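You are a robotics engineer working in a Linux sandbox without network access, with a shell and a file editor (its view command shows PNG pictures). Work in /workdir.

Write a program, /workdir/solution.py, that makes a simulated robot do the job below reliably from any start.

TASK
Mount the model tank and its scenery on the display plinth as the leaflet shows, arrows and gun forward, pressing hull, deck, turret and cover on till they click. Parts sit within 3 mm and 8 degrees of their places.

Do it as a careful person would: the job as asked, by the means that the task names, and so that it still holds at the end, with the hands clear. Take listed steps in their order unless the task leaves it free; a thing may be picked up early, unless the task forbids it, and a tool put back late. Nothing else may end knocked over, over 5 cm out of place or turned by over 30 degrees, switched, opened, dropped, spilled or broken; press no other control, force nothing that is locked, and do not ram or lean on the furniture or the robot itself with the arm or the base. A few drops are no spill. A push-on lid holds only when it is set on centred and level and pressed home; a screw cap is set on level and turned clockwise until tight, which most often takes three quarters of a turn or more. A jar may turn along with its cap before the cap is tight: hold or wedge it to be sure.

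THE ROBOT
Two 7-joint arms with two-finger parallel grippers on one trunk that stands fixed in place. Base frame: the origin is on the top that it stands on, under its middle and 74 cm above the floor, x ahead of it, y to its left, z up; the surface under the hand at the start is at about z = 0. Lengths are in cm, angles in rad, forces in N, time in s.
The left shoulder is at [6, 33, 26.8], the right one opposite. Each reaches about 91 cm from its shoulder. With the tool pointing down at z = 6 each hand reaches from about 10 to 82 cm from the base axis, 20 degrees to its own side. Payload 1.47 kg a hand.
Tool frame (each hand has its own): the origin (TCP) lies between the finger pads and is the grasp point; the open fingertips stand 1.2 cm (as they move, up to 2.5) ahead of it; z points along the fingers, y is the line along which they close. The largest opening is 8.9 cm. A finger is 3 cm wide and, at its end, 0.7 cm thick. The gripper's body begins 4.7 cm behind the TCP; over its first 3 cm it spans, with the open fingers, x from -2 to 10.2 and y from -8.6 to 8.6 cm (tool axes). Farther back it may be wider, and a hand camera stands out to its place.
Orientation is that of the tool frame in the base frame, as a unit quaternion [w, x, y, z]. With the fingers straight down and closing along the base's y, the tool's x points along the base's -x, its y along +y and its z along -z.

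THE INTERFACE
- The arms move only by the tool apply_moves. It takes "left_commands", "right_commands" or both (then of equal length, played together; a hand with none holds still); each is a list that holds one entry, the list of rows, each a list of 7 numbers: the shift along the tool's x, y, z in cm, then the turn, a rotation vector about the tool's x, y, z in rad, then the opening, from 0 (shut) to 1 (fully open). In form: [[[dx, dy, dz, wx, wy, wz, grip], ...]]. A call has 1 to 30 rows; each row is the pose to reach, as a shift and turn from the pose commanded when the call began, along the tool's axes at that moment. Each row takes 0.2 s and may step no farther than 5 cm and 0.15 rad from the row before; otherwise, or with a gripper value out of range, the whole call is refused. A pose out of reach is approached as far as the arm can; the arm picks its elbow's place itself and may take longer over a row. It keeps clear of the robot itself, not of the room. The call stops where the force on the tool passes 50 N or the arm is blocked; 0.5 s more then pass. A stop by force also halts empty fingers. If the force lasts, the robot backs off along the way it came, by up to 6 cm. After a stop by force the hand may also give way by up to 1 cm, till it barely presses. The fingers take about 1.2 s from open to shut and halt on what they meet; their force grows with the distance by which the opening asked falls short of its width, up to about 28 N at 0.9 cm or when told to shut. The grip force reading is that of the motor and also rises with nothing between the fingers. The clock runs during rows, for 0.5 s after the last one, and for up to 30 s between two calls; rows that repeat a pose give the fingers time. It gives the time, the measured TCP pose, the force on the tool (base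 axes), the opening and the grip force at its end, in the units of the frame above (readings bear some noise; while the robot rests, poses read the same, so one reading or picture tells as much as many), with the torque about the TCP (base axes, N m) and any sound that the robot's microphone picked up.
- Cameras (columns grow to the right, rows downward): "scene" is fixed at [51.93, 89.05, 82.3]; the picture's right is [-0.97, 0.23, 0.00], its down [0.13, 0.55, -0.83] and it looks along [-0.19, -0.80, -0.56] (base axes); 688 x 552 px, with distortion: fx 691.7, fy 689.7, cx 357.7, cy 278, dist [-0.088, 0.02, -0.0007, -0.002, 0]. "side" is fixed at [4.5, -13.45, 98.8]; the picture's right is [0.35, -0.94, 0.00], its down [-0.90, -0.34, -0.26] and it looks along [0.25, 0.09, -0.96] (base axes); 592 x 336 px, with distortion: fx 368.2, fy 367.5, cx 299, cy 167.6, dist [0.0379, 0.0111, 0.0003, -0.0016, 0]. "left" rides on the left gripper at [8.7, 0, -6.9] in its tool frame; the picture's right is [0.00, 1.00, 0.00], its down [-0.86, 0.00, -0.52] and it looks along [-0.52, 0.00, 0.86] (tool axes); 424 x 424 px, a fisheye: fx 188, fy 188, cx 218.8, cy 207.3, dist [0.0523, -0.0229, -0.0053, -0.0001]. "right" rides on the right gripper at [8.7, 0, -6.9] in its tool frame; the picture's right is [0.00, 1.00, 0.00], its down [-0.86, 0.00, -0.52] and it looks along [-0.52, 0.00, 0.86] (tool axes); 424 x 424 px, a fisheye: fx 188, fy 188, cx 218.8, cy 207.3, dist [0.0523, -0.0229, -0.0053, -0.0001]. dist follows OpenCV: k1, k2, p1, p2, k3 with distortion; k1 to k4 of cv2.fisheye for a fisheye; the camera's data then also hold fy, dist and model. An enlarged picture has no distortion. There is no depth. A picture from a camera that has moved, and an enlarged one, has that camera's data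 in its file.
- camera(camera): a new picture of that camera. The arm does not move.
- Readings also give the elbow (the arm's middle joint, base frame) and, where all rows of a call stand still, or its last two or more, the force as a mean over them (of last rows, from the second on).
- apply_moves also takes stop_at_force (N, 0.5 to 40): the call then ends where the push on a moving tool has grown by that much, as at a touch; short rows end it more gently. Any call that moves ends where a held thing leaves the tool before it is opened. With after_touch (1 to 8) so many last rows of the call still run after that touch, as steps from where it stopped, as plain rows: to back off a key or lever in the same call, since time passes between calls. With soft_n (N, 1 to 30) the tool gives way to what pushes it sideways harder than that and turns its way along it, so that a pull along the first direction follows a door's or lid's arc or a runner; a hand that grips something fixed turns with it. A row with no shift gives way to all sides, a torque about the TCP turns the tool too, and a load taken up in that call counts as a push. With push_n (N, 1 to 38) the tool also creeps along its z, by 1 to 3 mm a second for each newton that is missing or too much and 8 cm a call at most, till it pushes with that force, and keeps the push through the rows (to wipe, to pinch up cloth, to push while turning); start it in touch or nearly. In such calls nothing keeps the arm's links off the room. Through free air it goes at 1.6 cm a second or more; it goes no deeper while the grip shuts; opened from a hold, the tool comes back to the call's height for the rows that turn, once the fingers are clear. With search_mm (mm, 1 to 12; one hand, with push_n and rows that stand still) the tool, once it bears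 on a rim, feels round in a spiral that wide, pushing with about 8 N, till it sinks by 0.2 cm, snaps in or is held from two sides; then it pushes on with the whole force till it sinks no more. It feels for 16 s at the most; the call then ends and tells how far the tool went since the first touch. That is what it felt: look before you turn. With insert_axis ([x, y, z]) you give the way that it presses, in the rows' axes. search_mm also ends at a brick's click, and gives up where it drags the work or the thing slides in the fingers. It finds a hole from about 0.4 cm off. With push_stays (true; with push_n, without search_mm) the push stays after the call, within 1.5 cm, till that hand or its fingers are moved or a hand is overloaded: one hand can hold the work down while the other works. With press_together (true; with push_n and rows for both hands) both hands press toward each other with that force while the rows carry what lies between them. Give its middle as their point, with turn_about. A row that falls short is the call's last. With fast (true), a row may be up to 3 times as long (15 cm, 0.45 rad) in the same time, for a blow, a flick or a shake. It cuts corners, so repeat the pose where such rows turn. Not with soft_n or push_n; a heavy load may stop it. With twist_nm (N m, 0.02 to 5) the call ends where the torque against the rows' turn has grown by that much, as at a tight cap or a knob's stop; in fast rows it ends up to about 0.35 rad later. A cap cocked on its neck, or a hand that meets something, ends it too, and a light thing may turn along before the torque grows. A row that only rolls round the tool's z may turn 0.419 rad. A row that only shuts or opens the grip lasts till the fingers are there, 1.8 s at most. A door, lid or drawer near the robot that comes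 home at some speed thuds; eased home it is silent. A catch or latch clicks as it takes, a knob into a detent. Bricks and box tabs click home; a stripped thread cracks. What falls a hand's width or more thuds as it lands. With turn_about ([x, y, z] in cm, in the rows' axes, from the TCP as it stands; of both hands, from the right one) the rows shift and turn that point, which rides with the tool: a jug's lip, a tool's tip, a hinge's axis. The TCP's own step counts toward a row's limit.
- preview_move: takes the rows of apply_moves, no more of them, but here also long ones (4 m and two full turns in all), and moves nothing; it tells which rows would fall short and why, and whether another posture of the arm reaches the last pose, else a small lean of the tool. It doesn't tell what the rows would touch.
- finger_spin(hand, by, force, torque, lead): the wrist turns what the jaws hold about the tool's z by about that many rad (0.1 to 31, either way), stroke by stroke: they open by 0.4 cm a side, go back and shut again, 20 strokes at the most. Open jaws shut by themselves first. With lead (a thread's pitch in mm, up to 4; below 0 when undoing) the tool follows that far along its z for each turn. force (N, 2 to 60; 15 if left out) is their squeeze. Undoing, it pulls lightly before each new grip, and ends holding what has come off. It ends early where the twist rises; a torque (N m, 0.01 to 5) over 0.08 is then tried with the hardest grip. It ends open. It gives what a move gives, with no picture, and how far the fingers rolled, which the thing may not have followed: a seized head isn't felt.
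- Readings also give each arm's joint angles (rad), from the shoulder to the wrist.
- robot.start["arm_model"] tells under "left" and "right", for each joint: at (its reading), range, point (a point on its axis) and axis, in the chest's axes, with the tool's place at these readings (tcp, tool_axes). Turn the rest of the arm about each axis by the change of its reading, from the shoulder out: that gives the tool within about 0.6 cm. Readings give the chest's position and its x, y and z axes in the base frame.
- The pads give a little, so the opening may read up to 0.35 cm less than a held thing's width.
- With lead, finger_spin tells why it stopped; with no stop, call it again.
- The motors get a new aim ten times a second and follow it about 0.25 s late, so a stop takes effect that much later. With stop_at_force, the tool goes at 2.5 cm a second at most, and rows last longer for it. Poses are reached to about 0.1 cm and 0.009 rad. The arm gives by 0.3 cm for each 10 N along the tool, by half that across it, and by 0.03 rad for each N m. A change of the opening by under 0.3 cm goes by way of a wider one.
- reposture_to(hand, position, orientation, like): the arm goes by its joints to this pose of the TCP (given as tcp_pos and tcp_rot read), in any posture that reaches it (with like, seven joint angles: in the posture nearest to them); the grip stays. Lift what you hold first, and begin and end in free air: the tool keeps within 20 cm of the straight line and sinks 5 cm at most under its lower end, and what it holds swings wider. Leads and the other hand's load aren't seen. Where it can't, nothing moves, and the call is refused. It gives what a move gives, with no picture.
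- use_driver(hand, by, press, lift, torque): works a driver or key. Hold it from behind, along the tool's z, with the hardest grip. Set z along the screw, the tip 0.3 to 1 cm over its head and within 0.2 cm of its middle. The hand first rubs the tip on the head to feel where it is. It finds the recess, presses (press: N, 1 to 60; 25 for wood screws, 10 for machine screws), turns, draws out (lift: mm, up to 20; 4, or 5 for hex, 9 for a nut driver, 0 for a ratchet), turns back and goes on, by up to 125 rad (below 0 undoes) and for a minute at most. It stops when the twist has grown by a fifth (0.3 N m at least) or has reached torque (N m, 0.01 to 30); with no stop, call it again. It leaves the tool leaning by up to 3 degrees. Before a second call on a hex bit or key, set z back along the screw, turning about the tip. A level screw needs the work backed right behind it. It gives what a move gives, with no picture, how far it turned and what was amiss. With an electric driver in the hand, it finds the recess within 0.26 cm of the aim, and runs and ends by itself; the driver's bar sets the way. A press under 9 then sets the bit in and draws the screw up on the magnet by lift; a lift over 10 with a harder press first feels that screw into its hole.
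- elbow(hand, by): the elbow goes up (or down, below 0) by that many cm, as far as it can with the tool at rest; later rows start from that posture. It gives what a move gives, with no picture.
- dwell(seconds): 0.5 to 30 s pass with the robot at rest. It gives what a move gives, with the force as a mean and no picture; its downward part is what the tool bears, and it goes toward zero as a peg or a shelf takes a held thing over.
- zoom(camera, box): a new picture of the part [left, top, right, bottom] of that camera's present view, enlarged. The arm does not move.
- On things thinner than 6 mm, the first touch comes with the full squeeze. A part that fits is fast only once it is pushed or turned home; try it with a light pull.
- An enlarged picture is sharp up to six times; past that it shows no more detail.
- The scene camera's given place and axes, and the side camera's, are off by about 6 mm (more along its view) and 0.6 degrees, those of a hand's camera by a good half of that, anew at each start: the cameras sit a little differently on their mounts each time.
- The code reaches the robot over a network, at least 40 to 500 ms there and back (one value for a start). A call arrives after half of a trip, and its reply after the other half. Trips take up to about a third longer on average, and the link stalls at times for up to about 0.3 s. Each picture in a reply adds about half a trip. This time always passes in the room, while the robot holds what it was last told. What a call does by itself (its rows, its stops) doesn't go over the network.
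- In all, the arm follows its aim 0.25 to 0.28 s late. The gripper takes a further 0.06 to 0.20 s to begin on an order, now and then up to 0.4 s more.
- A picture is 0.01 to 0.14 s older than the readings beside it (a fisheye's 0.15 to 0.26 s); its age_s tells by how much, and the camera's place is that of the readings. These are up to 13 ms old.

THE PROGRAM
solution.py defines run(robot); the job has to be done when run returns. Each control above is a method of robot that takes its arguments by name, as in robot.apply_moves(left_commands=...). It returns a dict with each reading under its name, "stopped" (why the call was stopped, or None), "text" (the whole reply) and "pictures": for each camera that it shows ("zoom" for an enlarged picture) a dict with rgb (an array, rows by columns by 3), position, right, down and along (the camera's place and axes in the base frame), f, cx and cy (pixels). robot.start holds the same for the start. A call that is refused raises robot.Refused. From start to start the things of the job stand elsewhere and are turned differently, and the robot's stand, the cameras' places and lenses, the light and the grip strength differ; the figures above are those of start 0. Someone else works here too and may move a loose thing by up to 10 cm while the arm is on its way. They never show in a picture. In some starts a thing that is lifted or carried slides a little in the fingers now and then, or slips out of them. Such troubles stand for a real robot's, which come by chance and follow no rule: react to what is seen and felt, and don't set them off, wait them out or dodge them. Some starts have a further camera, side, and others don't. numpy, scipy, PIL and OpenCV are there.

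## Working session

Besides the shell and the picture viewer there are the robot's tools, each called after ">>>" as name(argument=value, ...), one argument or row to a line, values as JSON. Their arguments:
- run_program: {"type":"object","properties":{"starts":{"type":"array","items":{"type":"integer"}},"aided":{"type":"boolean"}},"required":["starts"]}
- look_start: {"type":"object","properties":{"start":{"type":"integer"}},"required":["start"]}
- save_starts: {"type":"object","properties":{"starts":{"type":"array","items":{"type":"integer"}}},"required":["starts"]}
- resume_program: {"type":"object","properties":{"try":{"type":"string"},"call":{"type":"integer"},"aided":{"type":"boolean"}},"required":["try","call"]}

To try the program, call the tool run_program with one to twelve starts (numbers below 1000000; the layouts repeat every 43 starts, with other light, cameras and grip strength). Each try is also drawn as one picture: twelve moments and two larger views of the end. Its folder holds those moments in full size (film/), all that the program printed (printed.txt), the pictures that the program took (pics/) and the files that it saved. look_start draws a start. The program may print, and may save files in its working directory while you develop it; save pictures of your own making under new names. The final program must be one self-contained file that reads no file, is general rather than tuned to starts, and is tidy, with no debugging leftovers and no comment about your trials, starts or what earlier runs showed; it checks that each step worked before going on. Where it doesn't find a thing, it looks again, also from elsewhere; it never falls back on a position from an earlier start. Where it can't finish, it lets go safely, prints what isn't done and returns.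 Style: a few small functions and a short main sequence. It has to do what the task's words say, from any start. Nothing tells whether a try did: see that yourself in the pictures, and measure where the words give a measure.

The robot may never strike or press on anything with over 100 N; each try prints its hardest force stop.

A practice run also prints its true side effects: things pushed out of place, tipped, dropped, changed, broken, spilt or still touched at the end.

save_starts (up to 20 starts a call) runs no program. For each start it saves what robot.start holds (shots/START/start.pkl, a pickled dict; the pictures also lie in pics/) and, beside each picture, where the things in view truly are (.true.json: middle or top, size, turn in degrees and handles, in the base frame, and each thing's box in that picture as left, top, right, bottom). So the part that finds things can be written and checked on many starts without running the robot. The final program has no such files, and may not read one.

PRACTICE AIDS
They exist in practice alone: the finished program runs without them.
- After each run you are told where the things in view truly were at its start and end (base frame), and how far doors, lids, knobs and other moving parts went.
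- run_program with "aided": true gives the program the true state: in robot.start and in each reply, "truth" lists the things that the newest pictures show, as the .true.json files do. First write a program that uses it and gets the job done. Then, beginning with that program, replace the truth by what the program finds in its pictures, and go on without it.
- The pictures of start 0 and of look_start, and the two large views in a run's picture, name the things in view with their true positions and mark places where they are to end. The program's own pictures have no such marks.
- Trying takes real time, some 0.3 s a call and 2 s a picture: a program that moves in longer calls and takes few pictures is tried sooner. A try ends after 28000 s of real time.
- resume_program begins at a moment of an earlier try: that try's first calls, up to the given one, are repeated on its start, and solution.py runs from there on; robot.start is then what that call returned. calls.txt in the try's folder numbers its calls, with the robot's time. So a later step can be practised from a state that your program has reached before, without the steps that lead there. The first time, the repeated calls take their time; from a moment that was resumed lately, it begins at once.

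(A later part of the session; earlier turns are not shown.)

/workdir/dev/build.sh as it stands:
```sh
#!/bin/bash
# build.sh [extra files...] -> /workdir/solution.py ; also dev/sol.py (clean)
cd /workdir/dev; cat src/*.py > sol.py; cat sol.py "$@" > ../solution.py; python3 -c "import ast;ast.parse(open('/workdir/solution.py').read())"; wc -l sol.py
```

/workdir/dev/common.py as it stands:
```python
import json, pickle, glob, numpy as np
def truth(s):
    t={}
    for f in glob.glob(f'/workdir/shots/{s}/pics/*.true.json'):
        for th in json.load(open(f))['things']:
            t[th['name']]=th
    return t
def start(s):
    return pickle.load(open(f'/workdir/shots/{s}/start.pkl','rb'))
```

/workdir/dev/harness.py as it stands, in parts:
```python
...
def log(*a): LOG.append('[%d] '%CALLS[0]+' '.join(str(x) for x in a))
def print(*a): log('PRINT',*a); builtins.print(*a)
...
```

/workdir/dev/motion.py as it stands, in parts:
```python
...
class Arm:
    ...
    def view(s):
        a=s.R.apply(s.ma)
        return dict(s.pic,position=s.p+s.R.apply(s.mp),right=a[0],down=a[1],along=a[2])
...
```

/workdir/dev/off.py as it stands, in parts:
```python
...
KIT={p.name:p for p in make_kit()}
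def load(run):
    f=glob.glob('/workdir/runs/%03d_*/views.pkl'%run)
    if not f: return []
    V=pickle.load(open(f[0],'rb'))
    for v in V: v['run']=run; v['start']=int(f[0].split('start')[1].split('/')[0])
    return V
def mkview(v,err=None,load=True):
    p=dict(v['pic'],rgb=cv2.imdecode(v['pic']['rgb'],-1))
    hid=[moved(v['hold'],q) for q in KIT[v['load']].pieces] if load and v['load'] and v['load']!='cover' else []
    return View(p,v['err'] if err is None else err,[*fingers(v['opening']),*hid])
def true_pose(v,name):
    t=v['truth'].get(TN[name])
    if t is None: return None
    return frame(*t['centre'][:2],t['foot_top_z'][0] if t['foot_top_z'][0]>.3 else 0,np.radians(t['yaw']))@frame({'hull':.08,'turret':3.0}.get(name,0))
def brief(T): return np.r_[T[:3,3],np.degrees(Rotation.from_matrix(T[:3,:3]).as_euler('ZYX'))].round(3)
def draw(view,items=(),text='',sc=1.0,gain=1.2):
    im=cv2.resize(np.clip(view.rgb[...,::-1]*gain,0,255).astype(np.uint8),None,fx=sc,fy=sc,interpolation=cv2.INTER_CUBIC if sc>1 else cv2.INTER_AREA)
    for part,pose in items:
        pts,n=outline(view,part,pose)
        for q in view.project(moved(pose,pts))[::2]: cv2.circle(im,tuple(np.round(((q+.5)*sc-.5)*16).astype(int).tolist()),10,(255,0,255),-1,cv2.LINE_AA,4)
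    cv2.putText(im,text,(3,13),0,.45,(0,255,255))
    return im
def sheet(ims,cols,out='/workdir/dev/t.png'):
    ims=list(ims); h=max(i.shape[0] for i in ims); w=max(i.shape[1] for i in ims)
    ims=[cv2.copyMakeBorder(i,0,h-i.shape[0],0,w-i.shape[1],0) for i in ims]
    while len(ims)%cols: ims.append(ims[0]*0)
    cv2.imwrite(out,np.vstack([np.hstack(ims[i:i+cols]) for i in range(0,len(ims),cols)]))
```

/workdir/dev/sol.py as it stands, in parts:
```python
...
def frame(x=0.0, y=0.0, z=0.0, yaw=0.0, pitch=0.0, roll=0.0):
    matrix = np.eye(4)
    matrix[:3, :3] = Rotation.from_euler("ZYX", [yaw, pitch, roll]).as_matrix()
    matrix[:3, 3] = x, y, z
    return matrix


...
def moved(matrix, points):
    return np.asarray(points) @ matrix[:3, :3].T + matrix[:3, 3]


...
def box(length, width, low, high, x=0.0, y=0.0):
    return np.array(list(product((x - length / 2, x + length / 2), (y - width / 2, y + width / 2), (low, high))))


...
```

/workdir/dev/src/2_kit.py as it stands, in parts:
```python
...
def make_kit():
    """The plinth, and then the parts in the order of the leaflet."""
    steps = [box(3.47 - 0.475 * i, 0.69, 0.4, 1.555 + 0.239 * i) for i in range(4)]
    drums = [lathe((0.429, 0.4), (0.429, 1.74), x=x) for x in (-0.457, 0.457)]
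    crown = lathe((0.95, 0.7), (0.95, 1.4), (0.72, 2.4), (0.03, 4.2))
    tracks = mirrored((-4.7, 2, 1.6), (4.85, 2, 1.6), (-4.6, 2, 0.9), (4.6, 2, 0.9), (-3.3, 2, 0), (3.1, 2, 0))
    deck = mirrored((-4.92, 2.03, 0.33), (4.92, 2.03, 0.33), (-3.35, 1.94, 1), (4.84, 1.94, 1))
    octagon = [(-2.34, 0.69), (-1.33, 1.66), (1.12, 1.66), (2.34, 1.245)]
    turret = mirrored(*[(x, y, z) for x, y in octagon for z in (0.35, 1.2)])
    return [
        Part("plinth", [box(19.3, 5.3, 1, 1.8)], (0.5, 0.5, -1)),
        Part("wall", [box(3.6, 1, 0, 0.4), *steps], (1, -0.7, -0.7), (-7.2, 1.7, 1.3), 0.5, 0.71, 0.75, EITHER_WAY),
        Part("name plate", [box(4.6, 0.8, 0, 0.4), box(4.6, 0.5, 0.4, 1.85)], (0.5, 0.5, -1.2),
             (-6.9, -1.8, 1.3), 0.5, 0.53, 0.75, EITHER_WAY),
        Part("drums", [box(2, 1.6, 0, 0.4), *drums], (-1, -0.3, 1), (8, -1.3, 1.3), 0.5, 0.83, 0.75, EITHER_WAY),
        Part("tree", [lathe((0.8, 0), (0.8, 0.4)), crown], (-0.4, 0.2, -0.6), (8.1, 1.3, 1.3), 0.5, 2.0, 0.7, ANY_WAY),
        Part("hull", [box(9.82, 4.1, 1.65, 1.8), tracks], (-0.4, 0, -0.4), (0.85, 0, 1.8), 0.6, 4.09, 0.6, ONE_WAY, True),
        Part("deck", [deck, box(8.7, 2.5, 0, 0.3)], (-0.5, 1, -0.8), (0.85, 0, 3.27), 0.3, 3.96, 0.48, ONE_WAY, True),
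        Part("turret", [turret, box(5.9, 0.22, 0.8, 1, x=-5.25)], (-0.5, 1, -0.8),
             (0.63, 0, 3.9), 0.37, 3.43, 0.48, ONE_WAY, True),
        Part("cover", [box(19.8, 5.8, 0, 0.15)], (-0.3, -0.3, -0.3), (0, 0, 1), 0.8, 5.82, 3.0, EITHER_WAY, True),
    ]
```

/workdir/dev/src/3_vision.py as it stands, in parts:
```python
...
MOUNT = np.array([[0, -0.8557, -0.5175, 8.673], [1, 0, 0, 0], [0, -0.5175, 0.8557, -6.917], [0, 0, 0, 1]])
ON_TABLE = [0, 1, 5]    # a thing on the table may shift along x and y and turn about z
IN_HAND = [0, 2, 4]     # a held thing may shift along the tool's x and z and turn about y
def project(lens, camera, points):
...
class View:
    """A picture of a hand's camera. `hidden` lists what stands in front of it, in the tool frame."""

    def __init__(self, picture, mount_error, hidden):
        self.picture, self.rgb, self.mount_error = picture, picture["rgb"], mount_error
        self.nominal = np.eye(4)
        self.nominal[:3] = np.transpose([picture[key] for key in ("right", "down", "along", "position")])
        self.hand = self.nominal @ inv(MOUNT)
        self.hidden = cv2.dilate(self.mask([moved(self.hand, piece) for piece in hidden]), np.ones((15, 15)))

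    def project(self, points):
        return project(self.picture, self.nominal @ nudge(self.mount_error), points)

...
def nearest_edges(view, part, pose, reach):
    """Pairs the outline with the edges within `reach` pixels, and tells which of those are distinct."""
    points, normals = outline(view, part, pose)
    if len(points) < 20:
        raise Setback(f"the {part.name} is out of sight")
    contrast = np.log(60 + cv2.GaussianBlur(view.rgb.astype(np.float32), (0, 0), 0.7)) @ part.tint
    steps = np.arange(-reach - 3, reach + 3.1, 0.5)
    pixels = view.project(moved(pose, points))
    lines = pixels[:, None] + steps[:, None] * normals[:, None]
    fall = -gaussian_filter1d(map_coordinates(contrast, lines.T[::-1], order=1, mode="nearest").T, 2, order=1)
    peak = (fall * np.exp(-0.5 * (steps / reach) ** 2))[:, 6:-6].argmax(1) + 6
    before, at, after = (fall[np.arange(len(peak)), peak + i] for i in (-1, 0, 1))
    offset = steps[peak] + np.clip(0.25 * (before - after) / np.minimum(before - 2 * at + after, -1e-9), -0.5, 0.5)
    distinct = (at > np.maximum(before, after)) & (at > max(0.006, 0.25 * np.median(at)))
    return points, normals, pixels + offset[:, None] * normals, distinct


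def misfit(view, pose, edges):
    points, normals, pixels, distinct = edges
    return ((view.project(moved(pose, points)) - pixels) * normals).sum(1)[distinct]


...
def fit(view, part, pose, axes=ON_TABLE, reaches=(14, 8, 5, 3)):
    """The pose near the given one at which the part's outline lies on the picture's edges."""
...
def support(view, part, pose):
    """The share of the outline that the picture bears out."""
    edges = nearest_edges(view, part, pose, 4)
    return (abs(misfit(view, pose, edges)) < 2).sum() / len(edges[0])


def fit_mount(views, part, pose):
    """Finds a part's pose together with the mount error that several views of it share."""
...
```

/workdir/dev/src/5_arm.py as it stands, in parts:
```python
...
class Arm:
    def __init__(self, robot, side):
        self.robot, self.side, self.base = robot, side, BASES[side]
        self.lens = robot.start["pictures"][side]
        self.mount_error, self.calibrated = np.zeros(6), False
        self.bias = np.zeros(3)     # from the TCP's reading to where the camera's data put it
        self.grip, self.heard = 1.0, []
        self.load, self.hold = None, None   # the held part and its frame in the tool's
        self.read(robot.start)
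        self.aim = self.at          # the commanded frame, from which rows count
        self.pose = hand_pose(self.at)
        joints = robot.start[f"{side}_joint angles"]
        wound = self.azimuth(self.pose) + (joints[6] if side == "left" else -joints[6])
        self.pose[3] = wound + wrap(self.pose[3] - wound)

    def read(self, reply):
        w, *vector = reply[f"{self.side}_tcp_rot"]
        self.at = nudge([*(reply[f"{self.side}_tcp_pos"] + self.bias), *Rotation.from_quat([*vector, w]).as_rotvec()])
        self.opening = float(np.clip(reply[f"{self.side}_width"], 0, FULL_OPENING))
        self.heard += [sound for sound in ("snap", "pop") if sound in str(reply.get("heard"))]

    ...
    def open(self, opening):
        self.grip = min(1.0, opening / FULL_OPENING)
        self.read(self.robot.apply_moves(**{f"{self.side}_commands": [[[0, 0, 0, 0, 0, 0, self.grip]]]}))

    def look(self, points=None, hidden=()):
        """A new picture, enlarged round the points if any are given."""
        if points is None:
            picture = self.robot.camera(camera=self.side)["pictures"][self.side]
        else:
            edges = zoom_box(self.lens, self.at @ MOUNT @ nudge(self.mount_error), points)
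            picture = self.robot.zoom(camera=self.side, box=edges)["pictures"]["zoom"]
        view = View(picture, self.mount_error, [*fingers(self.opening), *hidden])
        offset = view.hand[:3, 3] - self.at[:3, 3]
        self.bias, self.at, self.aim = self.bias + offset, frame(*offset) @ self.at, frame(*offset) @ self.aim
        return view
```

>>> run_program(
  starts=[4,5,29],
  aided=true,
)

```text
start 4: the program ran to its end; ended at 88 s after 40 calls; force stops 0; side effects: none; picture: runs/026_start4/film.png
truly, at the start (base frame, cm): display plinth middle [28.6, -8.7, 1.2], turned -86.0 degrees; miniature brick wall middle [25.2, 6.1, 1.2], turned -27.0 degrees; name plate middle [38.8, -9.0, 1.0], turned -17.0 degrees; miniature fir tree middle [20.9, -13.0, 2.1], turned 27.0 degrees; miniature oil drums middle [37.9, 1.6, 0.9], turned 146.0 degrees; tracked lower hull middle [19.3, -23.6, 0.9], turned 176.0 degrees; model deck middle [32.6, -26.7, 0.5], turned 171.0 degrees; model turret middle [46.2, -12.5, 0.7], turned 91.0 degrees; clear display cover middle [43.1, 19.9, 2.9], turned 5.0 degrees; toy tank carton middle [67.0, 29.1, 15.0], turned -92.0 degrees; display case leaflet middle [64.4, -6.5, 13.3], turned -90.0 degrees; toy tank carton middle [67.0, 29.5, 5.0], turned -89.0 degrees; commander figure middle [45.0, 46.0, 1.7], turned -90.0 degrees; turret roof middle [36.6, 45.1, 0.8], turned -84.0 degrees; toy turret middle [27.0, 45.1, 1.0], turned -95.0 degrees
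truly, at the end (base frame, cm): display plinth middle [28.6, -8.7, 1.2], turned -86.0 degrees; miniature brick wall middle [25.2, 6.1, 1.2], turned -27.0 degrees; name plate middle [38.8, -9.0, 1.0], turned -17.0 degrees; miniature fir tree middle [20.9, -13.0, 2.1], turned 27.0 degrees; miniature oil drums middle [37.9, 1.6, 0.9], turned 146.0 degrees; tracked lower hull middle [19.3, -23.6, 0.9], turned 176.0 degrees; model deck middle [32.6, -26.7, 0.5], turned 171.0 degrees; model turret middle [46.2, -12.5, 0.7], turned 91.0 degrees; clear display cover middle [43.1, 19.9, 2.9], turned 5.0 degrees; toy tank chassis middle [28.5, 62.5, 3.0], turned -90.0 degrees; toy turret middle [27.0, 45.1, 1.0], turned -95.0 degrees; display case leaflet middle [64.4, -6.5, 13.3], turned -90.0 degrees; turret roof middle [36.6, 45.1, 0.8], turned -84.0 degrees; commander figure middle [45.0, 46.0, 1.7], turned -90.0 degrees

start 5: the program ran to its end; ended at 88 s after 37 calls; force stops 0; side effects: none; picture: runs/026_start5/film.png
truly, at the start (base frame, cm): display plinth middle [30.7, -9.5, 1.2], turned 40.0 degrees; miniature brick wall middle [39.8, 3.3, 1.2], turned 38.0 degrees; name plate middle [27.6, -28.7, 1.0], turned 94.0 degrees; miniature fir tree middle [46.4, -20.8, 2.1], turned 124.0 degrees; miniature oil drums middle [48.3, 9.1, 0.9], turned 47.0 degrees; tracked lower hull middle [20.5, -25.5, 0.9], turned -75.0 degrees; model deck middle [36.5, -27.7, 0.5], turned -76.0 degrees; model turret middle [47.0, -32.3, 0.7], turned -109.0 degrees; clear display cover middle [27.1, 22.0, 2.9], turned 40.0 degrees; toy tank carton middle [67.0, 29.1, 15.0], turned -92.0 degrees; display case leaflet middle [64.0, -12.9, 13.3],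 turned -92.0 degrees; toy tank carton middle [67.0, 29.5, 5.0], turned -89.0 degrees; commander figure middle [45.0, 46.0, 1.7], turned -90.0 degrees; turret roof middle [36.5, 45.1, 0.8], turned -84.0 degrees
truly, at the end (base frame, cm): display plinth middle [30.7, -9.5, 1.2], turned 40.0 degrees; miniature brick wall middle [39.8, 3.3, 1.2], turned 38.0 degrees; name plate middle [27.6, -28.7, 1.0], turned 94.0 degrees; miniature fir tree middle [46.4, -20.8, 2.1], turned 124.0 degrees; miniature oil drums middle [48.3, 9.1, 0.9], turned 47.0 degrees; tracked lower hull middle [20.5, -25.5, 0.9], turned -75.0 degrees; model deck middle [36.5, -27.7, 0.5], turned -76.0 degrees; model turret middle [47.0, -32.3, 0.7], turned -109.0 degrees; clear display cover middle [27.1, 22.0, 2.9], turned 40.0 degrees; display case leaflet middle [64.0, -12.9, 13.3], turned -92.0 degrees; toy tank chassis middle [28.5, 62.5, 3.0], turned -90.0 degrees; toy turret middle [27.0, 45.1, 1.0], turned -95.0 degrees; turret roof middle [36.5, 45.1, 0.8], turned -84.0 degrees; wheel rest middle [27.0, 84.0, 0.9], turned -90.0 degrees; commander figure middle [45.0, 46.0, 1.7], turned -90.0 degrees

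start 29: the program ran to its end; ended at 99 s after 40 calls; force stops 0; side effects: none; picture: runs/026_start29/film.png
truly, at the start (base frame, cm): display plinth middle [30.6, -10.9, 1.2], turned -90.0 degrees; miniature brick wall middle [22.5, -1.7, 1.2], turned 95.0 degrees; name plate middle [46.1, 11.1, 1.0], turned 117.0 degrees; miniature fir tree middle [17.2, -22.2, 2.1], turned -71.0 degrees; miniature oil drums middle [46.5, -22.1, 0.9], turned -34.0 degrees; tracked lower hull middle [25.4, -30.7, 0.9], turned 130.0 degrees; model deck middle [35.2, -32.9, 0.5], turned -107.0 degrees; model turret middle [41.2, -17.3, 0.7], turned 86.0 degrees; clear display cover middle [27.3, 12.6, 2.9], turned 169.0 degrees; toy tank carton middle [67.0, 29.1, 15.0], turned -92.0 degrees; display case leaflet middle [64.5, -16.9, 13.3], turned -91.0 degrees; toy tank carton middle [67.0, 29.5, 5.0], turned -89.0 degrees; commander figure middle [45.0, 46.0, 1.7], turned -90.0 degrees; turret roof middle [36.6, 45.1, 0.8], turned -84.0 degrees
truly, at the end (base frame, cm): display plinth middle [30.6, -10.9, 1.2], turned -90.0 degrees; miniature brick wall middle [22.5, -1.7, 1.2], turned 95.0 degrees; name plate middle [46.1, 11.1, 1.0], turned 117.0 degrees; miniature fir tree middle [17.2, -22.2, 2.1], turned -71.0 degrees; miniature oil drums middle [46.5, -22.1, 0.9], turned -34.0 degrees; tracked lower hull middle [25.4, -30.7, 0.9], turned 130.0 degrees; model deck middle [35.2, -32.9, 0.5], turned -107.0 degrees; model turret middle [41.2, -17.3, 0.7], turned 86.0 degrees; clear display cover middle [27.3, 12.6, 2.9], turned 169.0 degrees; toy tank chassis middle [28.5, 62.5, 3.0], turned -90.0 degrees; display case leaflet middle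 [64.5, -16.9, 13.3], turned -91.0 degrees; toy turret middle [27.0, 45.1, 1.0], turned -95.0 degrees; turret roof middle [36.6, 45.1, 0.8], turned -84.0 degrees; commander figure middle [45.0, 46.0, 1.7], turned -90.0 degrees
```

```bash
cd /workdir; cut -c1-400 runs/026*/log.txt; cat > dev/a1.py <<'E'
from off import *
P=KIT['plinth']; ims=[]
for v in load(26):
    w=mkview(v); p=fit(w,P,true_pose(v,'plinth'),reaches=(24,14,8,5))
    ims.append(draw(w,[],str(v['call']),.7))
sheet(ims,6)
E
cd dev; python3 a1.py
```

```text
[4] [ 32.6   -10.919  10.      3.132   0.   ] [114, 81, 326, 299] 283.4 210.0 256.6 (424, 424, 3)
[6] [ 36.808 -17.417  10.      2.332   0.   ] [138, 32, 328, 221] 256.7 169.2 403.0 (424, 424, 3)
[8] [ 22.451 -14.586  14.      1.532   0.   ] [193, 68, 361, 236] 309.9 51.1 365.5 (424, 424, 3)
[10] [ 38.438 -15.208  14.      1.532   0.   ] [76, 68, 243, 235] 310.1 375.6 367.2 (424, 424, 3)
[12] [ 29.856 -11.568  10.      0.732   0.   ] [116, 85, 305, 278] 331.1 233.0 278.8 (424, 424, 3)
[14] [ 25.393 -15.578  24.      0.732   0.   ] [147, 55, 284, 186] 438.2 223.3 473.7 (424, 424, 3)
[16] [27.154 -2.646 14.    -0.068  0.   ] [189, 80, 362, 254] 317.3 58.5 326.3 (424, 424, 3)
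[18] [ 26.065 -18.609  14.     -0.068   0.   ] [78, 80, 248, 251] 325.8 364.7 330.2 (424, 424, 3)
[20] [24.783 -4.032 10.    -0.868  0.   ] [143, 34, 329, 219] 262.6 160.6 405.5 (424, 424, 3)
[22] [30.794 -8.909 10.    -1.668  0.   ] [112, 65, 312, 271] 290.1 230.2 308.8 (424, 424, 3)
[24] [32.3   -3.9   10.5   -1.571  0.   ] [169, 98, 309, 239] 479.6 145.1 336.4 (424, 424, 3)
[26] [ 29.3   -18.9    10.5    -1.571   0.   ] [157, 164, 252, 259] 797.8 277.6 192.3 (424, 424, 3)
[28] [ 31.9 -18.9  10.5  -0.    0. ] [144, 156, 253, 263] 687.7 292.3 200.8 (424, 424, 3)
[31] [ 31.9   -18.9    10.5     3.142   0.   ] [184, 131, 296, 243] 650.9 127.6 292.5 (424, 424, 3)
[33] [32.3   -3.9   10.5    1.571  0.   ] [151, 157, 251, 255] 766.9 288.7 217.5 (424, 424, 3)
[35] [ 30.6   -10.9    10.5     1.571   0.   ] [163, 83, 277, 196] 582.6 209.1 458.7 (424, 424, 3)
[38] [ 30.6   -16.9    10.5    -1.571   0.5  ] [169, 188, 268, 288] 746.1 213.4 78.3 (424, 424, 3)
[40] [ 30.6   -18.9     6.     -1.571   0.   ] [167, 182, 270, 287] 709.3 215.1 98.2 (424, 424, 3)
[40] END real 48 cpu 0 pics 18
[4] [30.594 -8.54  10.     3.222  0.   ] [110, 77, 324, 296] 280.3 217.7 262.9 (424, 424, 3)
[6] [ 35.366 -14.634  10.      2.422   0.   ] [142, 33, 332, 223] 253.5 159.6 400.0 (424, 424, 3)
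[8] [ 20.814 -13.101  14.      1.622   0.   ] [197, 69, 361, 235] 315.5 44.9 367.2 (424, 424, 3)
[10] [ 36.793 -12.288  14.      1.622   0.   ] [75, 70, 242, 237] 309.9 377.9 363.6 (424, 424, 3)
[12] [27.919 -9.432 10.     0.822  0.   ] [114, 85, 302, 276] 334.6 241.3 282.3 (424, 424, 3)
[14] [ 23.833 -13.826  24.      0.822   0.   ] [146, 55, 283, 186] 437.2 226.8 473.7 (424, 424, 3)
[16] [24.428 -0.788 14.     0.022  0.   ] [188, 80, 361, 254] 318.9 61.0 325.1 (424, 424, 3)
[18] [ 24.774 -16.785  14.      0.022   0.   ] [76, 82, 247, 253] 325.0 369.2 324.9 (424, 424, 3)
[20] [22.191 -2.381 10.    -0.778  0.   ] [141, 33, 327, 219] 263.7 167.4 407.2 (424, 424, 3)
[22] [28.615 -6.7   10.    -1.578  0.   ] [112, 66, 310, 270] 293.0 231.6 309.2 (424, 424, 3)
[24] [29.808 -1.598 10.5   -1.501  0.   ] [166, 96, 307, 238] 475.7 153.5 340.3 (424, 424, 3)
[26] [ 27.861 -16.771  10.5    -1.501   0.   ] [157, 162, 254, 259] 785.0 272.3 195.0 (424, 424, 3)
[28] [ 30.455 -16.59   10.5     0.07    0.   ] [141, 152, 249, 259] 692.2 309.2 217.2 (424, 424, 3)
[31] [ 30.455 -16.59   10.5     3.211   0.   ] [186, 131, 298, 243] 650.2 121.9 292.7 (424, 424, 3)
[33] [29.808 -1.598 10.5    1.641  0.   ] [154, 156, 252, 254] 766.0 284.2 222.4 (424, 424, 3)
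[35] [28.6   -8.7   10.5    1.641  0.   ] [162, 83, 277, 196] 576.2 208.9 458.6 (424, 424, 3)
[38] [ 29.019 -14.685  10.5    -1.501   0.5  ] [169, 189, 269, 289] 744.3 208.6 74.2 (424, 424, 3)
[40] [ 29.158 -16.681   6.     -1.501   0.   ] [164, 180, 268, 285] 710.9 223.8 106.3 (424, 424, 3)
[40] END real 44 cpu 0 pics 18
[6] [32.7   -9.462 10.     3.161  0.   ] [113, 73, 303, 267] 317.8 241.5 307.6 (424, 424, 3)
[8] [ 37.091 -15.836  10.      2.361   0.   ] [113, 26, 323, 245] 219.7 214.2 370.3 (424, 424, 3)
[10] [ 22.659 -13.417  14.      1.561   0.   ] [196, 74, 360, 238] 326.6 46.7 357.4 (424, 424, 3)
[12] [ 38.658 -13.582  14.      1.561   0.   ] [92, 75, 248, 230] 367.2 356.2 372.0 (424, 424, 3)
[14] [ 29.976 -10.189  10.      0.761   0.   ] [128, 76, 321, 275] 316.2 196.3 292.8 (424, 424, 3)
[16] [ 25.629 -14.325  24.      0.761   0.   ] [147, 48, 297, 194] 381.6 201.4 450.9 (424, 424, 3)
[18] [27.019 -1.348 14.    -0.039  0.   ] [183, 69, 347, 232] 340.5 78.8 371.6 (424, 424, 3)
[20] [ 26.387 -17.336  14.     -0.039   0.   ] [77, 75, 237, 235] 335.0 387.7 362.7 (424, 424, 3)
[22] [24.689 -2.801 10.    -0.839  0.   ] [114, 28, 325, 249] 221.3 209.8 365.6 (424, 424, 3)
[24] [30.837 -7.505 10.    -1.639  0.   ] [134, 77, 322, 269] 326.9 186.5 300.7 (424, 424, 3)
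[26] [ 24.245 -12.697  10.5     0.698   0.   ] [169, 97, 309, 238] 477.1 146.9 339.2 (424, 424, 3)
[28] [37.664 -5.354 10.5    0.698  0.   ] [157, 165, 252, 260] 792.8 275.0 187.9 (424, 424, 3)
[30] [35.993 -3.362 10.5    2.269  0.   ] [145, 155, 253, 263] 687.7 290.4 204.9 (424, 424, 3)
[33] [35.993 -3.362 10.5   -0.873  0.   ] [184, 131, 296, 243] 650.2 123.6 292.7 (424, 424, 3)
[35] [35.296 -5.643 10.5    0.698  0.5  ] [170, 188, 269, 288] 745.2 208.8 78.3 (424, 424, 3)
[37] [36.828 -4.358  6.     0.698  0.   ] [165, 180, 270, 286] 703.8 217.3 103.4 (424, 424, 3)
[37] END real 44 cpu 0 pics 16
```

View /workdir/dev/t.png

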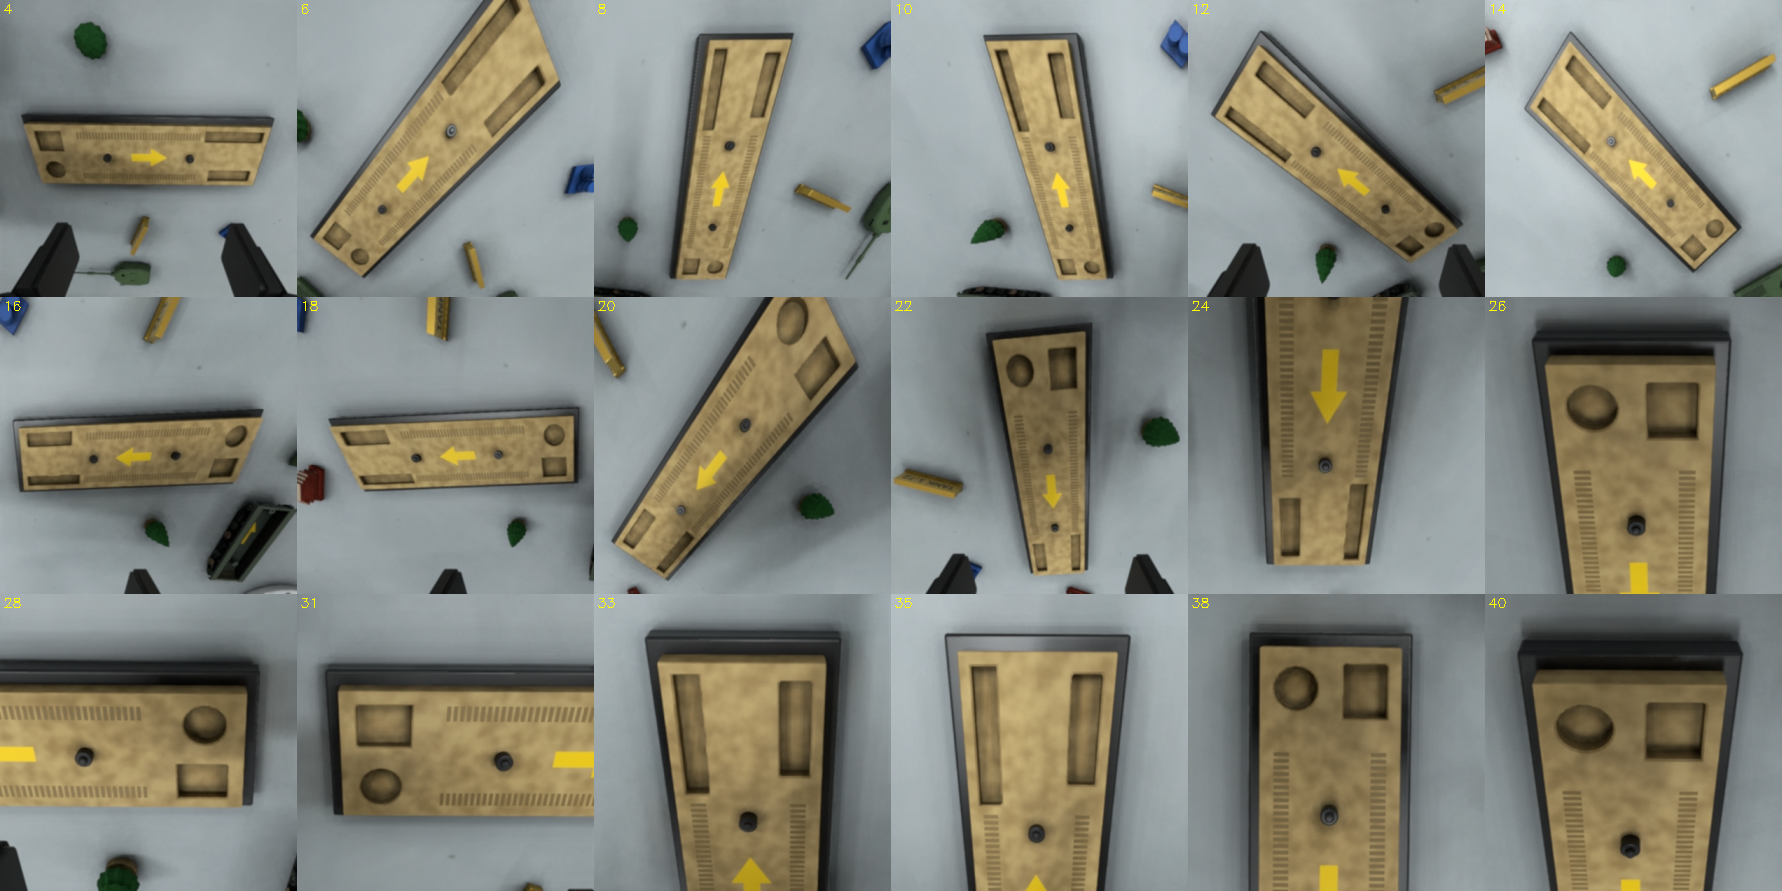

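```bash
cd /workdir/dev; python3 - <<'E'
s=open('off.py').read()
old=s[s.index("def load("):s.index("def mkview")]
s=s.replace(old,'''def load(run,start='*'):
    out=[]
    for f in sorted(glob.glob('/workdir/runs/%03d_start%s/views.pkl'%(run,start))):
        V=pickle.load(open(f,'rb'))
        for v in V: v['run']=run; v['start']=int(f.split('start')[1].split('/')[0])
        out+=V
    return out
''')
open('off.py','w').write(s)
s=open('src/3_vision.py').read()
s=s.replace("np.log(60 + cv2","np.log(KK[0] + cv2").replace("ON_TABLE = [","KK = [60]\nON_TABLE = [")
open('src/3_vision.py','w').write(s)
E
./build.sh; cat > a2.py <<'E'
from off import *
P=KIT['plinth']
for st in (4,5,29):
  for K in (60,1000):
    KK[0]=K; P.tint=np.array([.5,.5,-1])*(K+100)/160
    V=load(26,st)
    W=[mkview(v,np.zeros(6)) for v in V]; t=true_pose(V[0],'plinth'); err=np.zeros(6)
    for w in W: w.mount_error=err
    p=fit_mount(W[:10],P,t); E=[nearest_edges(w,P,p,5) for w in W]; print('start',st,'K',K,err,brief(inv(t)@p))
    raw=[dict(w.picture) for w in W]
    for free in ([],[14],[13,14],[9,10,11,12,13,14,15,16]):
        idx=list(range(9))+free
        def res(y):
            x=np.zeros(17); x[idx]=y; out=[]
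            for w,e,r in zip(W,E,raw):
                w.mount_error=x[3:9]; w.picture=dict(r,f=r['f']*(1+x[9]),cx=r['cx']+x[11],cy=r['cy']+x[12])
                q=e[0]*[1+x[15]/19.3,1+x[16]/5.3,1]; q[:,2]+=x[14]*(1.8-q[:,2])/.8
                out.append(misfit(w,t@frame(x[0],x[1],x[10],x[2]),(q,*e[1:]))+x[13])
            return np.concatenate(out)
        o=least_squares(res,np.zeros(len(idx)),loss='cauchy',f_scale=.7,x_scale='jac')
        print('  ',free,o.x,np.median(abs(o.fun)).round(3))
E
python3 a2.py
```

```text
603 sol.py
start 4 K 60 [ 0.194 -0.131 -0.37   0.002 -0.001 -0.005] [-0.001  0.022  0.    -0.147  0.     0.   ]
   [] [ 0.022  0.022 -0.002  0.145 -0.128 -0.334  0.002  0.001 -0.004] 0.481
   [14] [ 0.024  0.024 -0.002  0.139 -0.105 -0.336  0.003  0.001 -0.004  0.038] 0.473
   [13, 14] [ 0.02   0.024 -0.001  0.124 -0.066 -0.416  0.004  0.002 -0.004  0.799  0.15 ] 0.391
   [9, 10, 11, 12, 13, 14, 15, 16] [ 0.022  0.021 -0.001  0.116 -0.177 -0.321  0.002  0.001 -0.005 -0.    -0.158 -0.432 -0.01   0.304  0.195  0.076  0.06 ] 0.34
start 4 K 1000 [ 0.143 -0.123 -0.39   0.002  0.001 -0.004] [ 0.011  0.014  0.    -0.159  0.     0.   ]
   [] [ 0.015  0.019 -0.003  0.132 -0.135 -0.371  0.002  0.001 -0.004] 0.29
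   [14] [ 0.019  0.021 -0.002  0.116 -0.09  -0.365  0.004  0.002 -0.004  0.067] 0.266
   [13, 14] [ 0.018  0.02  -0.002  0.114 -0.079 -0.39   0.004  0.002 -0.004  0.218  0.1  ] 0.252
   [9, 10, 11, 12, 13, 14, 15, 16] [ 0.02   0.02  -0.001  0.109 -0.141 -0.332  0.003  0.002 -0.005 -0.    -0.1   -0.387  0.057  0.011  0.136  0.04   0.028] 0.229
start 5 K 60 [-0.088 -0.274  0.16  -0.001 -0.002  0.001] [ 0.032 -0.043  0.    -0.445  0.     0.   ]
   [] [ 0.015 -0.033 -0.006 -0.068 -0.323  0.154 -0.004 -0.002 -0.001] 0.485
   [14] [ 0.018 -0.03  -0.005 -0.074 -0.285  0.16  -0.003 -0.002 -0.001  0.058] 0.435
   [13, 14] [ 0.018 -0.034 -0.005 -0.105 -0.259  0.079 -0.003 -0.    -0.002  0.829  0.156] 0.324
   [9, 10, 11, 12, 13, 14, 15, 16] [ 0.023 -0.034 -0.004 -0.099 -0.32   0.217 -0.003 -0.    -0.002  0.    -0.161  0.015  0.453  0.532  0.187  0.01   0.031] 0.31
start 5 K 1000 [-0.098 -0.273  0.128 -0.002 -0.001 -0.   ] [ 0.028 -0.036  0.    -0.35   0.     0.   ]
   [] [ 0.024 -0.03  -0.005 -0.079 -0.299  0.12  -0.003 -0.001 -0.002] 0.319
   [14] [ 0.022 -0.028 -0.005 -0.084 -0.272  0.123 -0.002 -0.001 -0.002  0.093] 0.261
   [13, 14] [ 0.022 -0.03  -0.004 -0.086 -0.265  0.101 -0.002 -0.001 -0.002  0.246  0.122] 0.226
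   [9, 10, 11, 12, 13, 14, 15, 16] [ 0.023 -0.029 -0.004 -0.081 -0.314  0.202 -0.002 -0.    -0.002  0.001 -0.125  0.292  0.45   0.027  0.141  0.008  0.017] 0.215
start 29 K 60 [-0.333 -0.294  0.447 -0.007  0.004 -0.001] [ 0.063 -0.078  0.    -0.237  0.     0.   ]
   [] [ 0.066 -0.076 -0.007 -0.374 -0.318  0.444 -0.008  0.005  0.002] 0.507
   [14] [ 0.066 -0.076 -0.007 -0.373 -0.305  0.441 -0.008  0.005  0.002  0.02 ] 0.502
   [13, 14] [ 0.066 -0.079 -0.006 -0.376 -0.274  0.393 -0.008  0.005  0.001  0.627  0.106] 0.419
   [9, 10, 11, 12, 13, 14, 15, 16] [ 0.067 -0.079 -0.005 -0.381 -0.336  0.508 -0.008  0.003  0.001 -0.001 -0.138 -0.968  0.362  0.217  0.151  0.036  0.051] 0.304
start 29 K 1000 [-0.361 -0.274  0.42  -0.007  0.005 -0.   ] [ 0.055 -0.08   0.    -0.274  0.     0.   ]
   [] [ 0.058 -0.079 -0.007 -0.354 -0.318  0.414 -0.008  0.003  0.002] 0.285
   [14] [ 0.062 -0.08  -0.007 -0.364 -0.283  0.409 -0.007  0.004  0.002  0.069] 0.276
   [13, 14] [ 0.062 -0.08  -0.007 -0.364 -0.276  0.4   -0.007  0.004  0.002  0.102  0.085] 0.252
   [9, 10, 11, 12, 13, 14, 15, 16] [ 0.064 -0.081 -0.006 -0.373 -0.327  0.495 -0.008  0.004  0.001 -0.001 -0.093 -0.529  0.146 -0.026  0.09  -0.001  0.015] 0.21
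```

```bash
cd /workdir/dev; python3 - <<'E'
s=open('src/3_vision.py').read()
s=s.replace("KK = [60]\n","").replace("np.log(KK[0] + cv2.GaussianBlur(view.rgb.astype(np.float32), (0, 0), 0.7)) @ part.tint","cv2.GaussianBlur(view.rgb @ part.tint, (0, 0), 0.7)")
s=s.replace("def __init__(self, picture, mount_error, hidden):","def __init__(self, picture, white, mount_error, hidden):")
s=s.replace('picture, picture["rgb"], mount_error','picture, (picture["rgb"] / white).astype(np.float32), mount_error')
open('src/3_vision.py','w').write(s)
s=open('src/5_arm.py').read()
s=s.replace("View(picture, self.mount_error","View(picture, self.white, self.mount_error")
s=s.replace('''        self.mount_error, self.cal''','''        self.white = np.median(self.lens["rgb"][-55:-25, 180:260], axis=(0, 1))     # the gripper's white body
        self.mount_error, self.cal''')
open('src/5_arm.py','w').write(s)
s=open('src/2_kit.py').read()
s=s.replace("box(19.3, 5.3, 1, 1.8)","box(19.31, 5.32, 1.1, 1.8)")
open('src/2_kit.py','w').write(s)
s=open('off.py').read()
s=s.replace("return View(p,v['err']","return View(p,white(v),v['err']")
s=s.replace("def mkview","""WH={}
def white(v):
    k=v['run'],v['start'],v['side']
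    if k not in WH: WH[k]=np.median(cv2.imread('/workdir/runs/%03d_start%d/pics/000_%s.png'%k)[-55:-25,180:260,::-1],axis=(0,1))
    return WH[k]
def mkview""").replace("view.rgb[...,::-1]*gain","view.rgb[...,::-1]*170*gain")
open('off.py','w').write(s)
E
./build.sh; cat > a2.py <<'E'
from off import *
import common
P=KIT['plinth']
out=[]
for s in range(43):
  for side in ('right','left'):
    p=common.start(s)['pictures'][side]; wh=np.median(p['rgb'][-55:-25,180:260],axis=(0,1))
    w=View(p,np.ones(3),np.zeros(6),[]); c=common.truth(s)['display plinth']['centre']
    g=np.array([(x,c[1]+y,0) for x in range(18,42) for y in range(-10,25)]); uv=w.project(g); uv=uv[(norm(uv-212,axis=1)<190)&(uv[:,1]<240)].astype(int)
    if len(uv)>200: t=np.median(p['rgb'][uv[:,1],uv[:,0]],axis=0); r=t/wh; out.append(np.r_[wh,r.mean(),r/r.mean()])
out=np.array(out); print(len(out)); print(np.percentile(out,[0,10,50,90,100],axis=0))
for st in (4,5,29):
    V=load(26,st); W=[mkview(v,np.zeros(6)) for v in V]; t=true_pose(V[0],'plinth')
    for sub in (range(len(W)),range(10),[0,2,3,7,9],[0,2,3,4,6,9],[0,2,5,7,9],[0,3,4,6,9],[0,2,7,9]):
        err=np.zeros(6)
        for w in W: w.mount_error=err
        p=fit_mount([W[i] for i in sub],P,t)
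        if len(sub)==len(W): ref=p
        e=[]
        for w in W[10:]:
            q=fit(w,P,ref,reaches=(8,4,3)); s=moved(inv(ref),w.hand[:3,3]); e.append([*(moved(inv(ref)@q,s)-s)[:2],brief(inv(ref)@q)[3]])
        print(st,sub,err,brief(inv(ref)@p)[[0,1,3]],'hover max',abs(np.array(e)).max(0),'rms',np.sqrt((np.array(e)**2).mean(0)))
E
python3 a2.py
```

```text
603 sol.py
79
[[113.    113.    105.      0.905   0.97    0.99    0.95 ]
 [121.6   120.8   116.8     0.946   0.978   0.996   0.99 ]
 [145.    145.    142.      1.044   0.99    1.      1.009]
 [173.2   172.2   171.2     1.205   1.011   1.007   1.024]
 [205.    201.    198.      1.399   1.029   1.02    1.029]]
4 range(0, 18) [ 0.11  -0.094 -0.41   0.003  0.002 -0.004] [-0. -0. -0.] hover max [0.033 0.022 0.038] rms [0.016 0.01  0.022]
4 range(0, 10) [ 0.134 -0.114 -0.42   0.002  0.001 -0.004] [-0.001 -0.004 -0.085] hover max [0.033 0.016 0.094] rms [0.018 0.009 0.063]
4 [0, 2, 3, 7, 9] [ 0.124 -0.135 -0.425  0.001  0.001 -0.003] [-0.008 -0.007 -0.073] hover max [0.034 0.015 0.101] rms [0.019 0.008 0.063]
4 [0, 2, 3, 4, 6, 9] [ 0.128 -0.132 -0.436  0.001  0.002 -0.005] [-0.017 -0.006  0.014] hover max [0.035 0.018 0.091] rms [0.019 0.011 0.038]
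4 [0, 2, 5, 7, 9] [ 0.126 -0.104 -0.415  0.002  0.    -0.001] [ 0.014  0.005 -0.215] hover max [0.035 0.026 0.265] rms [0.018 0.018 0.222]
4 [0, 3, 4, 6, 9] [ 0.113 -0.107 -0.429  0.002  0.003 -0.006] [-0.009 -0.004  0.077] hover max [0.037 0.022 0.127] rms [0.018 0.014 0.088]
4 [0, 2, 7, 9] [ 0.088 -0.071 -0.416  0.004  0.001  0.002] [ 0.016  0.021 -0.332] hover max [0.046 0.053 0.403] rms [0.023 0.035 0.338]
5 range(0, 16) [-0.075 -0.28   0.102 -0.003 -0.001 -0.002] [0. 0. 0.] hover max [0.053 0.009 0.04 ] rms [0.031 0.005 0.024]
5 range(0, 10) [-0.095 -0.267  0.108 -0.002 -0.001 -0.   ] [ 0.013 -0.005 -0.097] hover max [0.046 0.029 0.113] rms [0.025 0.017 0.098]
5 [0, 2, 3, 7, 9] [-0.112 -0.287  0.083 -0.003  0.    -0.   ] [ 0.019  0.004 -0.093] hover max [0.048 0.034 0.122] rms [0.025 0.021 0.101]
5 [0, 2, 3, 4, 6, 9] [-0.083 -0.234  0.103 -0.    -0.001 -0.002] [ 0.006  0.    -0.077] hover max [0.053 0.029 0.091] rms [0.031 0.018 0.059]
5 [0, 2, 5, 7, 9] [-0.054 -0.304  0.084 -0.004 -0.001 -0.006] [0.006 0.036 0.197] hover max [0.056 0.03  0.268] rms [0.036 0.023 0.21 ]
5 [0, 3, 4, 6, 9] [-0.076 -0.234  0.105 -0.    -0.002 -0.002] [ 0.007  0.001 -0.086] hover max [0.052 0.028 0.09 ] rms [0.03  0.017 0.059]
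5 [0, 2, 7, 9] [-0.057 -0.307  0.081 -0.004 -0.001 -0.005] [0.006 0.036 0.178] hover max [0.057 0.028 0.231] rms [0.037 0.021 0.182]
29 range(0, 18) [-0.362 -0.27   0.377 -0.007  0.004  0.002] [0. 0. 0.] hover max [0.053 0.016 0.048] rms [0.021 0.007 0.027]
29 range(0, 10) [-0.362 -0.254  0.4   -0.006  0.005 -0.   ] [-0.009 -0.001  0.132] hover max [0.048 0.037 0.181] rms [0.026 0.02  0.132]
29 [0, 2, 3, 7, 9] [-0.366 -0.31   0.375 -0.009  0.005 -0.   ] [-0.005 -0.008  0.13 ] hover max [0.055 0.037 0.17 ] rms [0.026 0.018 0.149]
29 [0, 2, 3, 4, 6, 9] [-0.359 -0.309  0.38  -0.009  0.005 -0.001] [-0.004 -0.011  0.178] hover max [0.054 0.048 0.221] rms [0.028 0.024 0.199]
29 [0, 2, 5, 7, 9] [-0.401 -0.212  0.375 -0.005  0.005  0.004] [-0.001  0.02  -0.062] hover max [0.064 0.037 0.14 ] rms [0.029 0.018 0.088]
29 [0, 3, 4, 6, 9] [-0.348 -0.321  0.376 -0.01   0.005 -0.002] [-0.003 -0.013  0.159] hover max [0.055 0.052 0.226] rms [0.03  0.027 0.208]
29 [0, 2, 7, 9] [-0.397 -0.207  0.373 -0.005  0.005  0.004] [ 0.001  0.021 -0.086] hover max [0.066 0.038 0.152] rms [0.03  0.02  0.099]
```

```bash
cd /workdir/dev; cat > a1.py <<'E'
from off import *
ims=[]
for v in load(24):
    if '_measure' in v['stack'] and not v['load']:
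        P=KIT[v['tag']]; w=mkview(v); t=true_pose(v,P.name); p=fit(w,P,t); print(P.name,brief(inv(t)@p),support(w,P,p))
        ims.append(draw(w,[(P,p)],str(v['call']),1.15))
sheet(ims,4)
E
python3 a1.py
```

```text
wall [-0.043  0.065  0.    -0.06   0.     0.   ] 0.7404255319148936
name plate [-0.019 -0.031  0.     0.353  0.     0.   ] 0.8817733990147784
drums [ 0.013 -0.012  0.    -0.192  0.     0.   ] 0.8757763975155279
tree [0.05  0.042 0.    6.214 0.    0.   ] 0.5337837837837838
hull [-0.047  0.063  0.     0.365  0.     0.   ] 0.6766666666666666
deck [ 0.128  0.012  0.    -0.309  0.     0.   ] 0.8703071672354948
turret [-0.229  0.084  0.     0.342  0.     0.   ] 0.7195121951219512
cover [ 0.205 -0.121  0.     0.909  0.     0.   ] 0.6043956043956044
```

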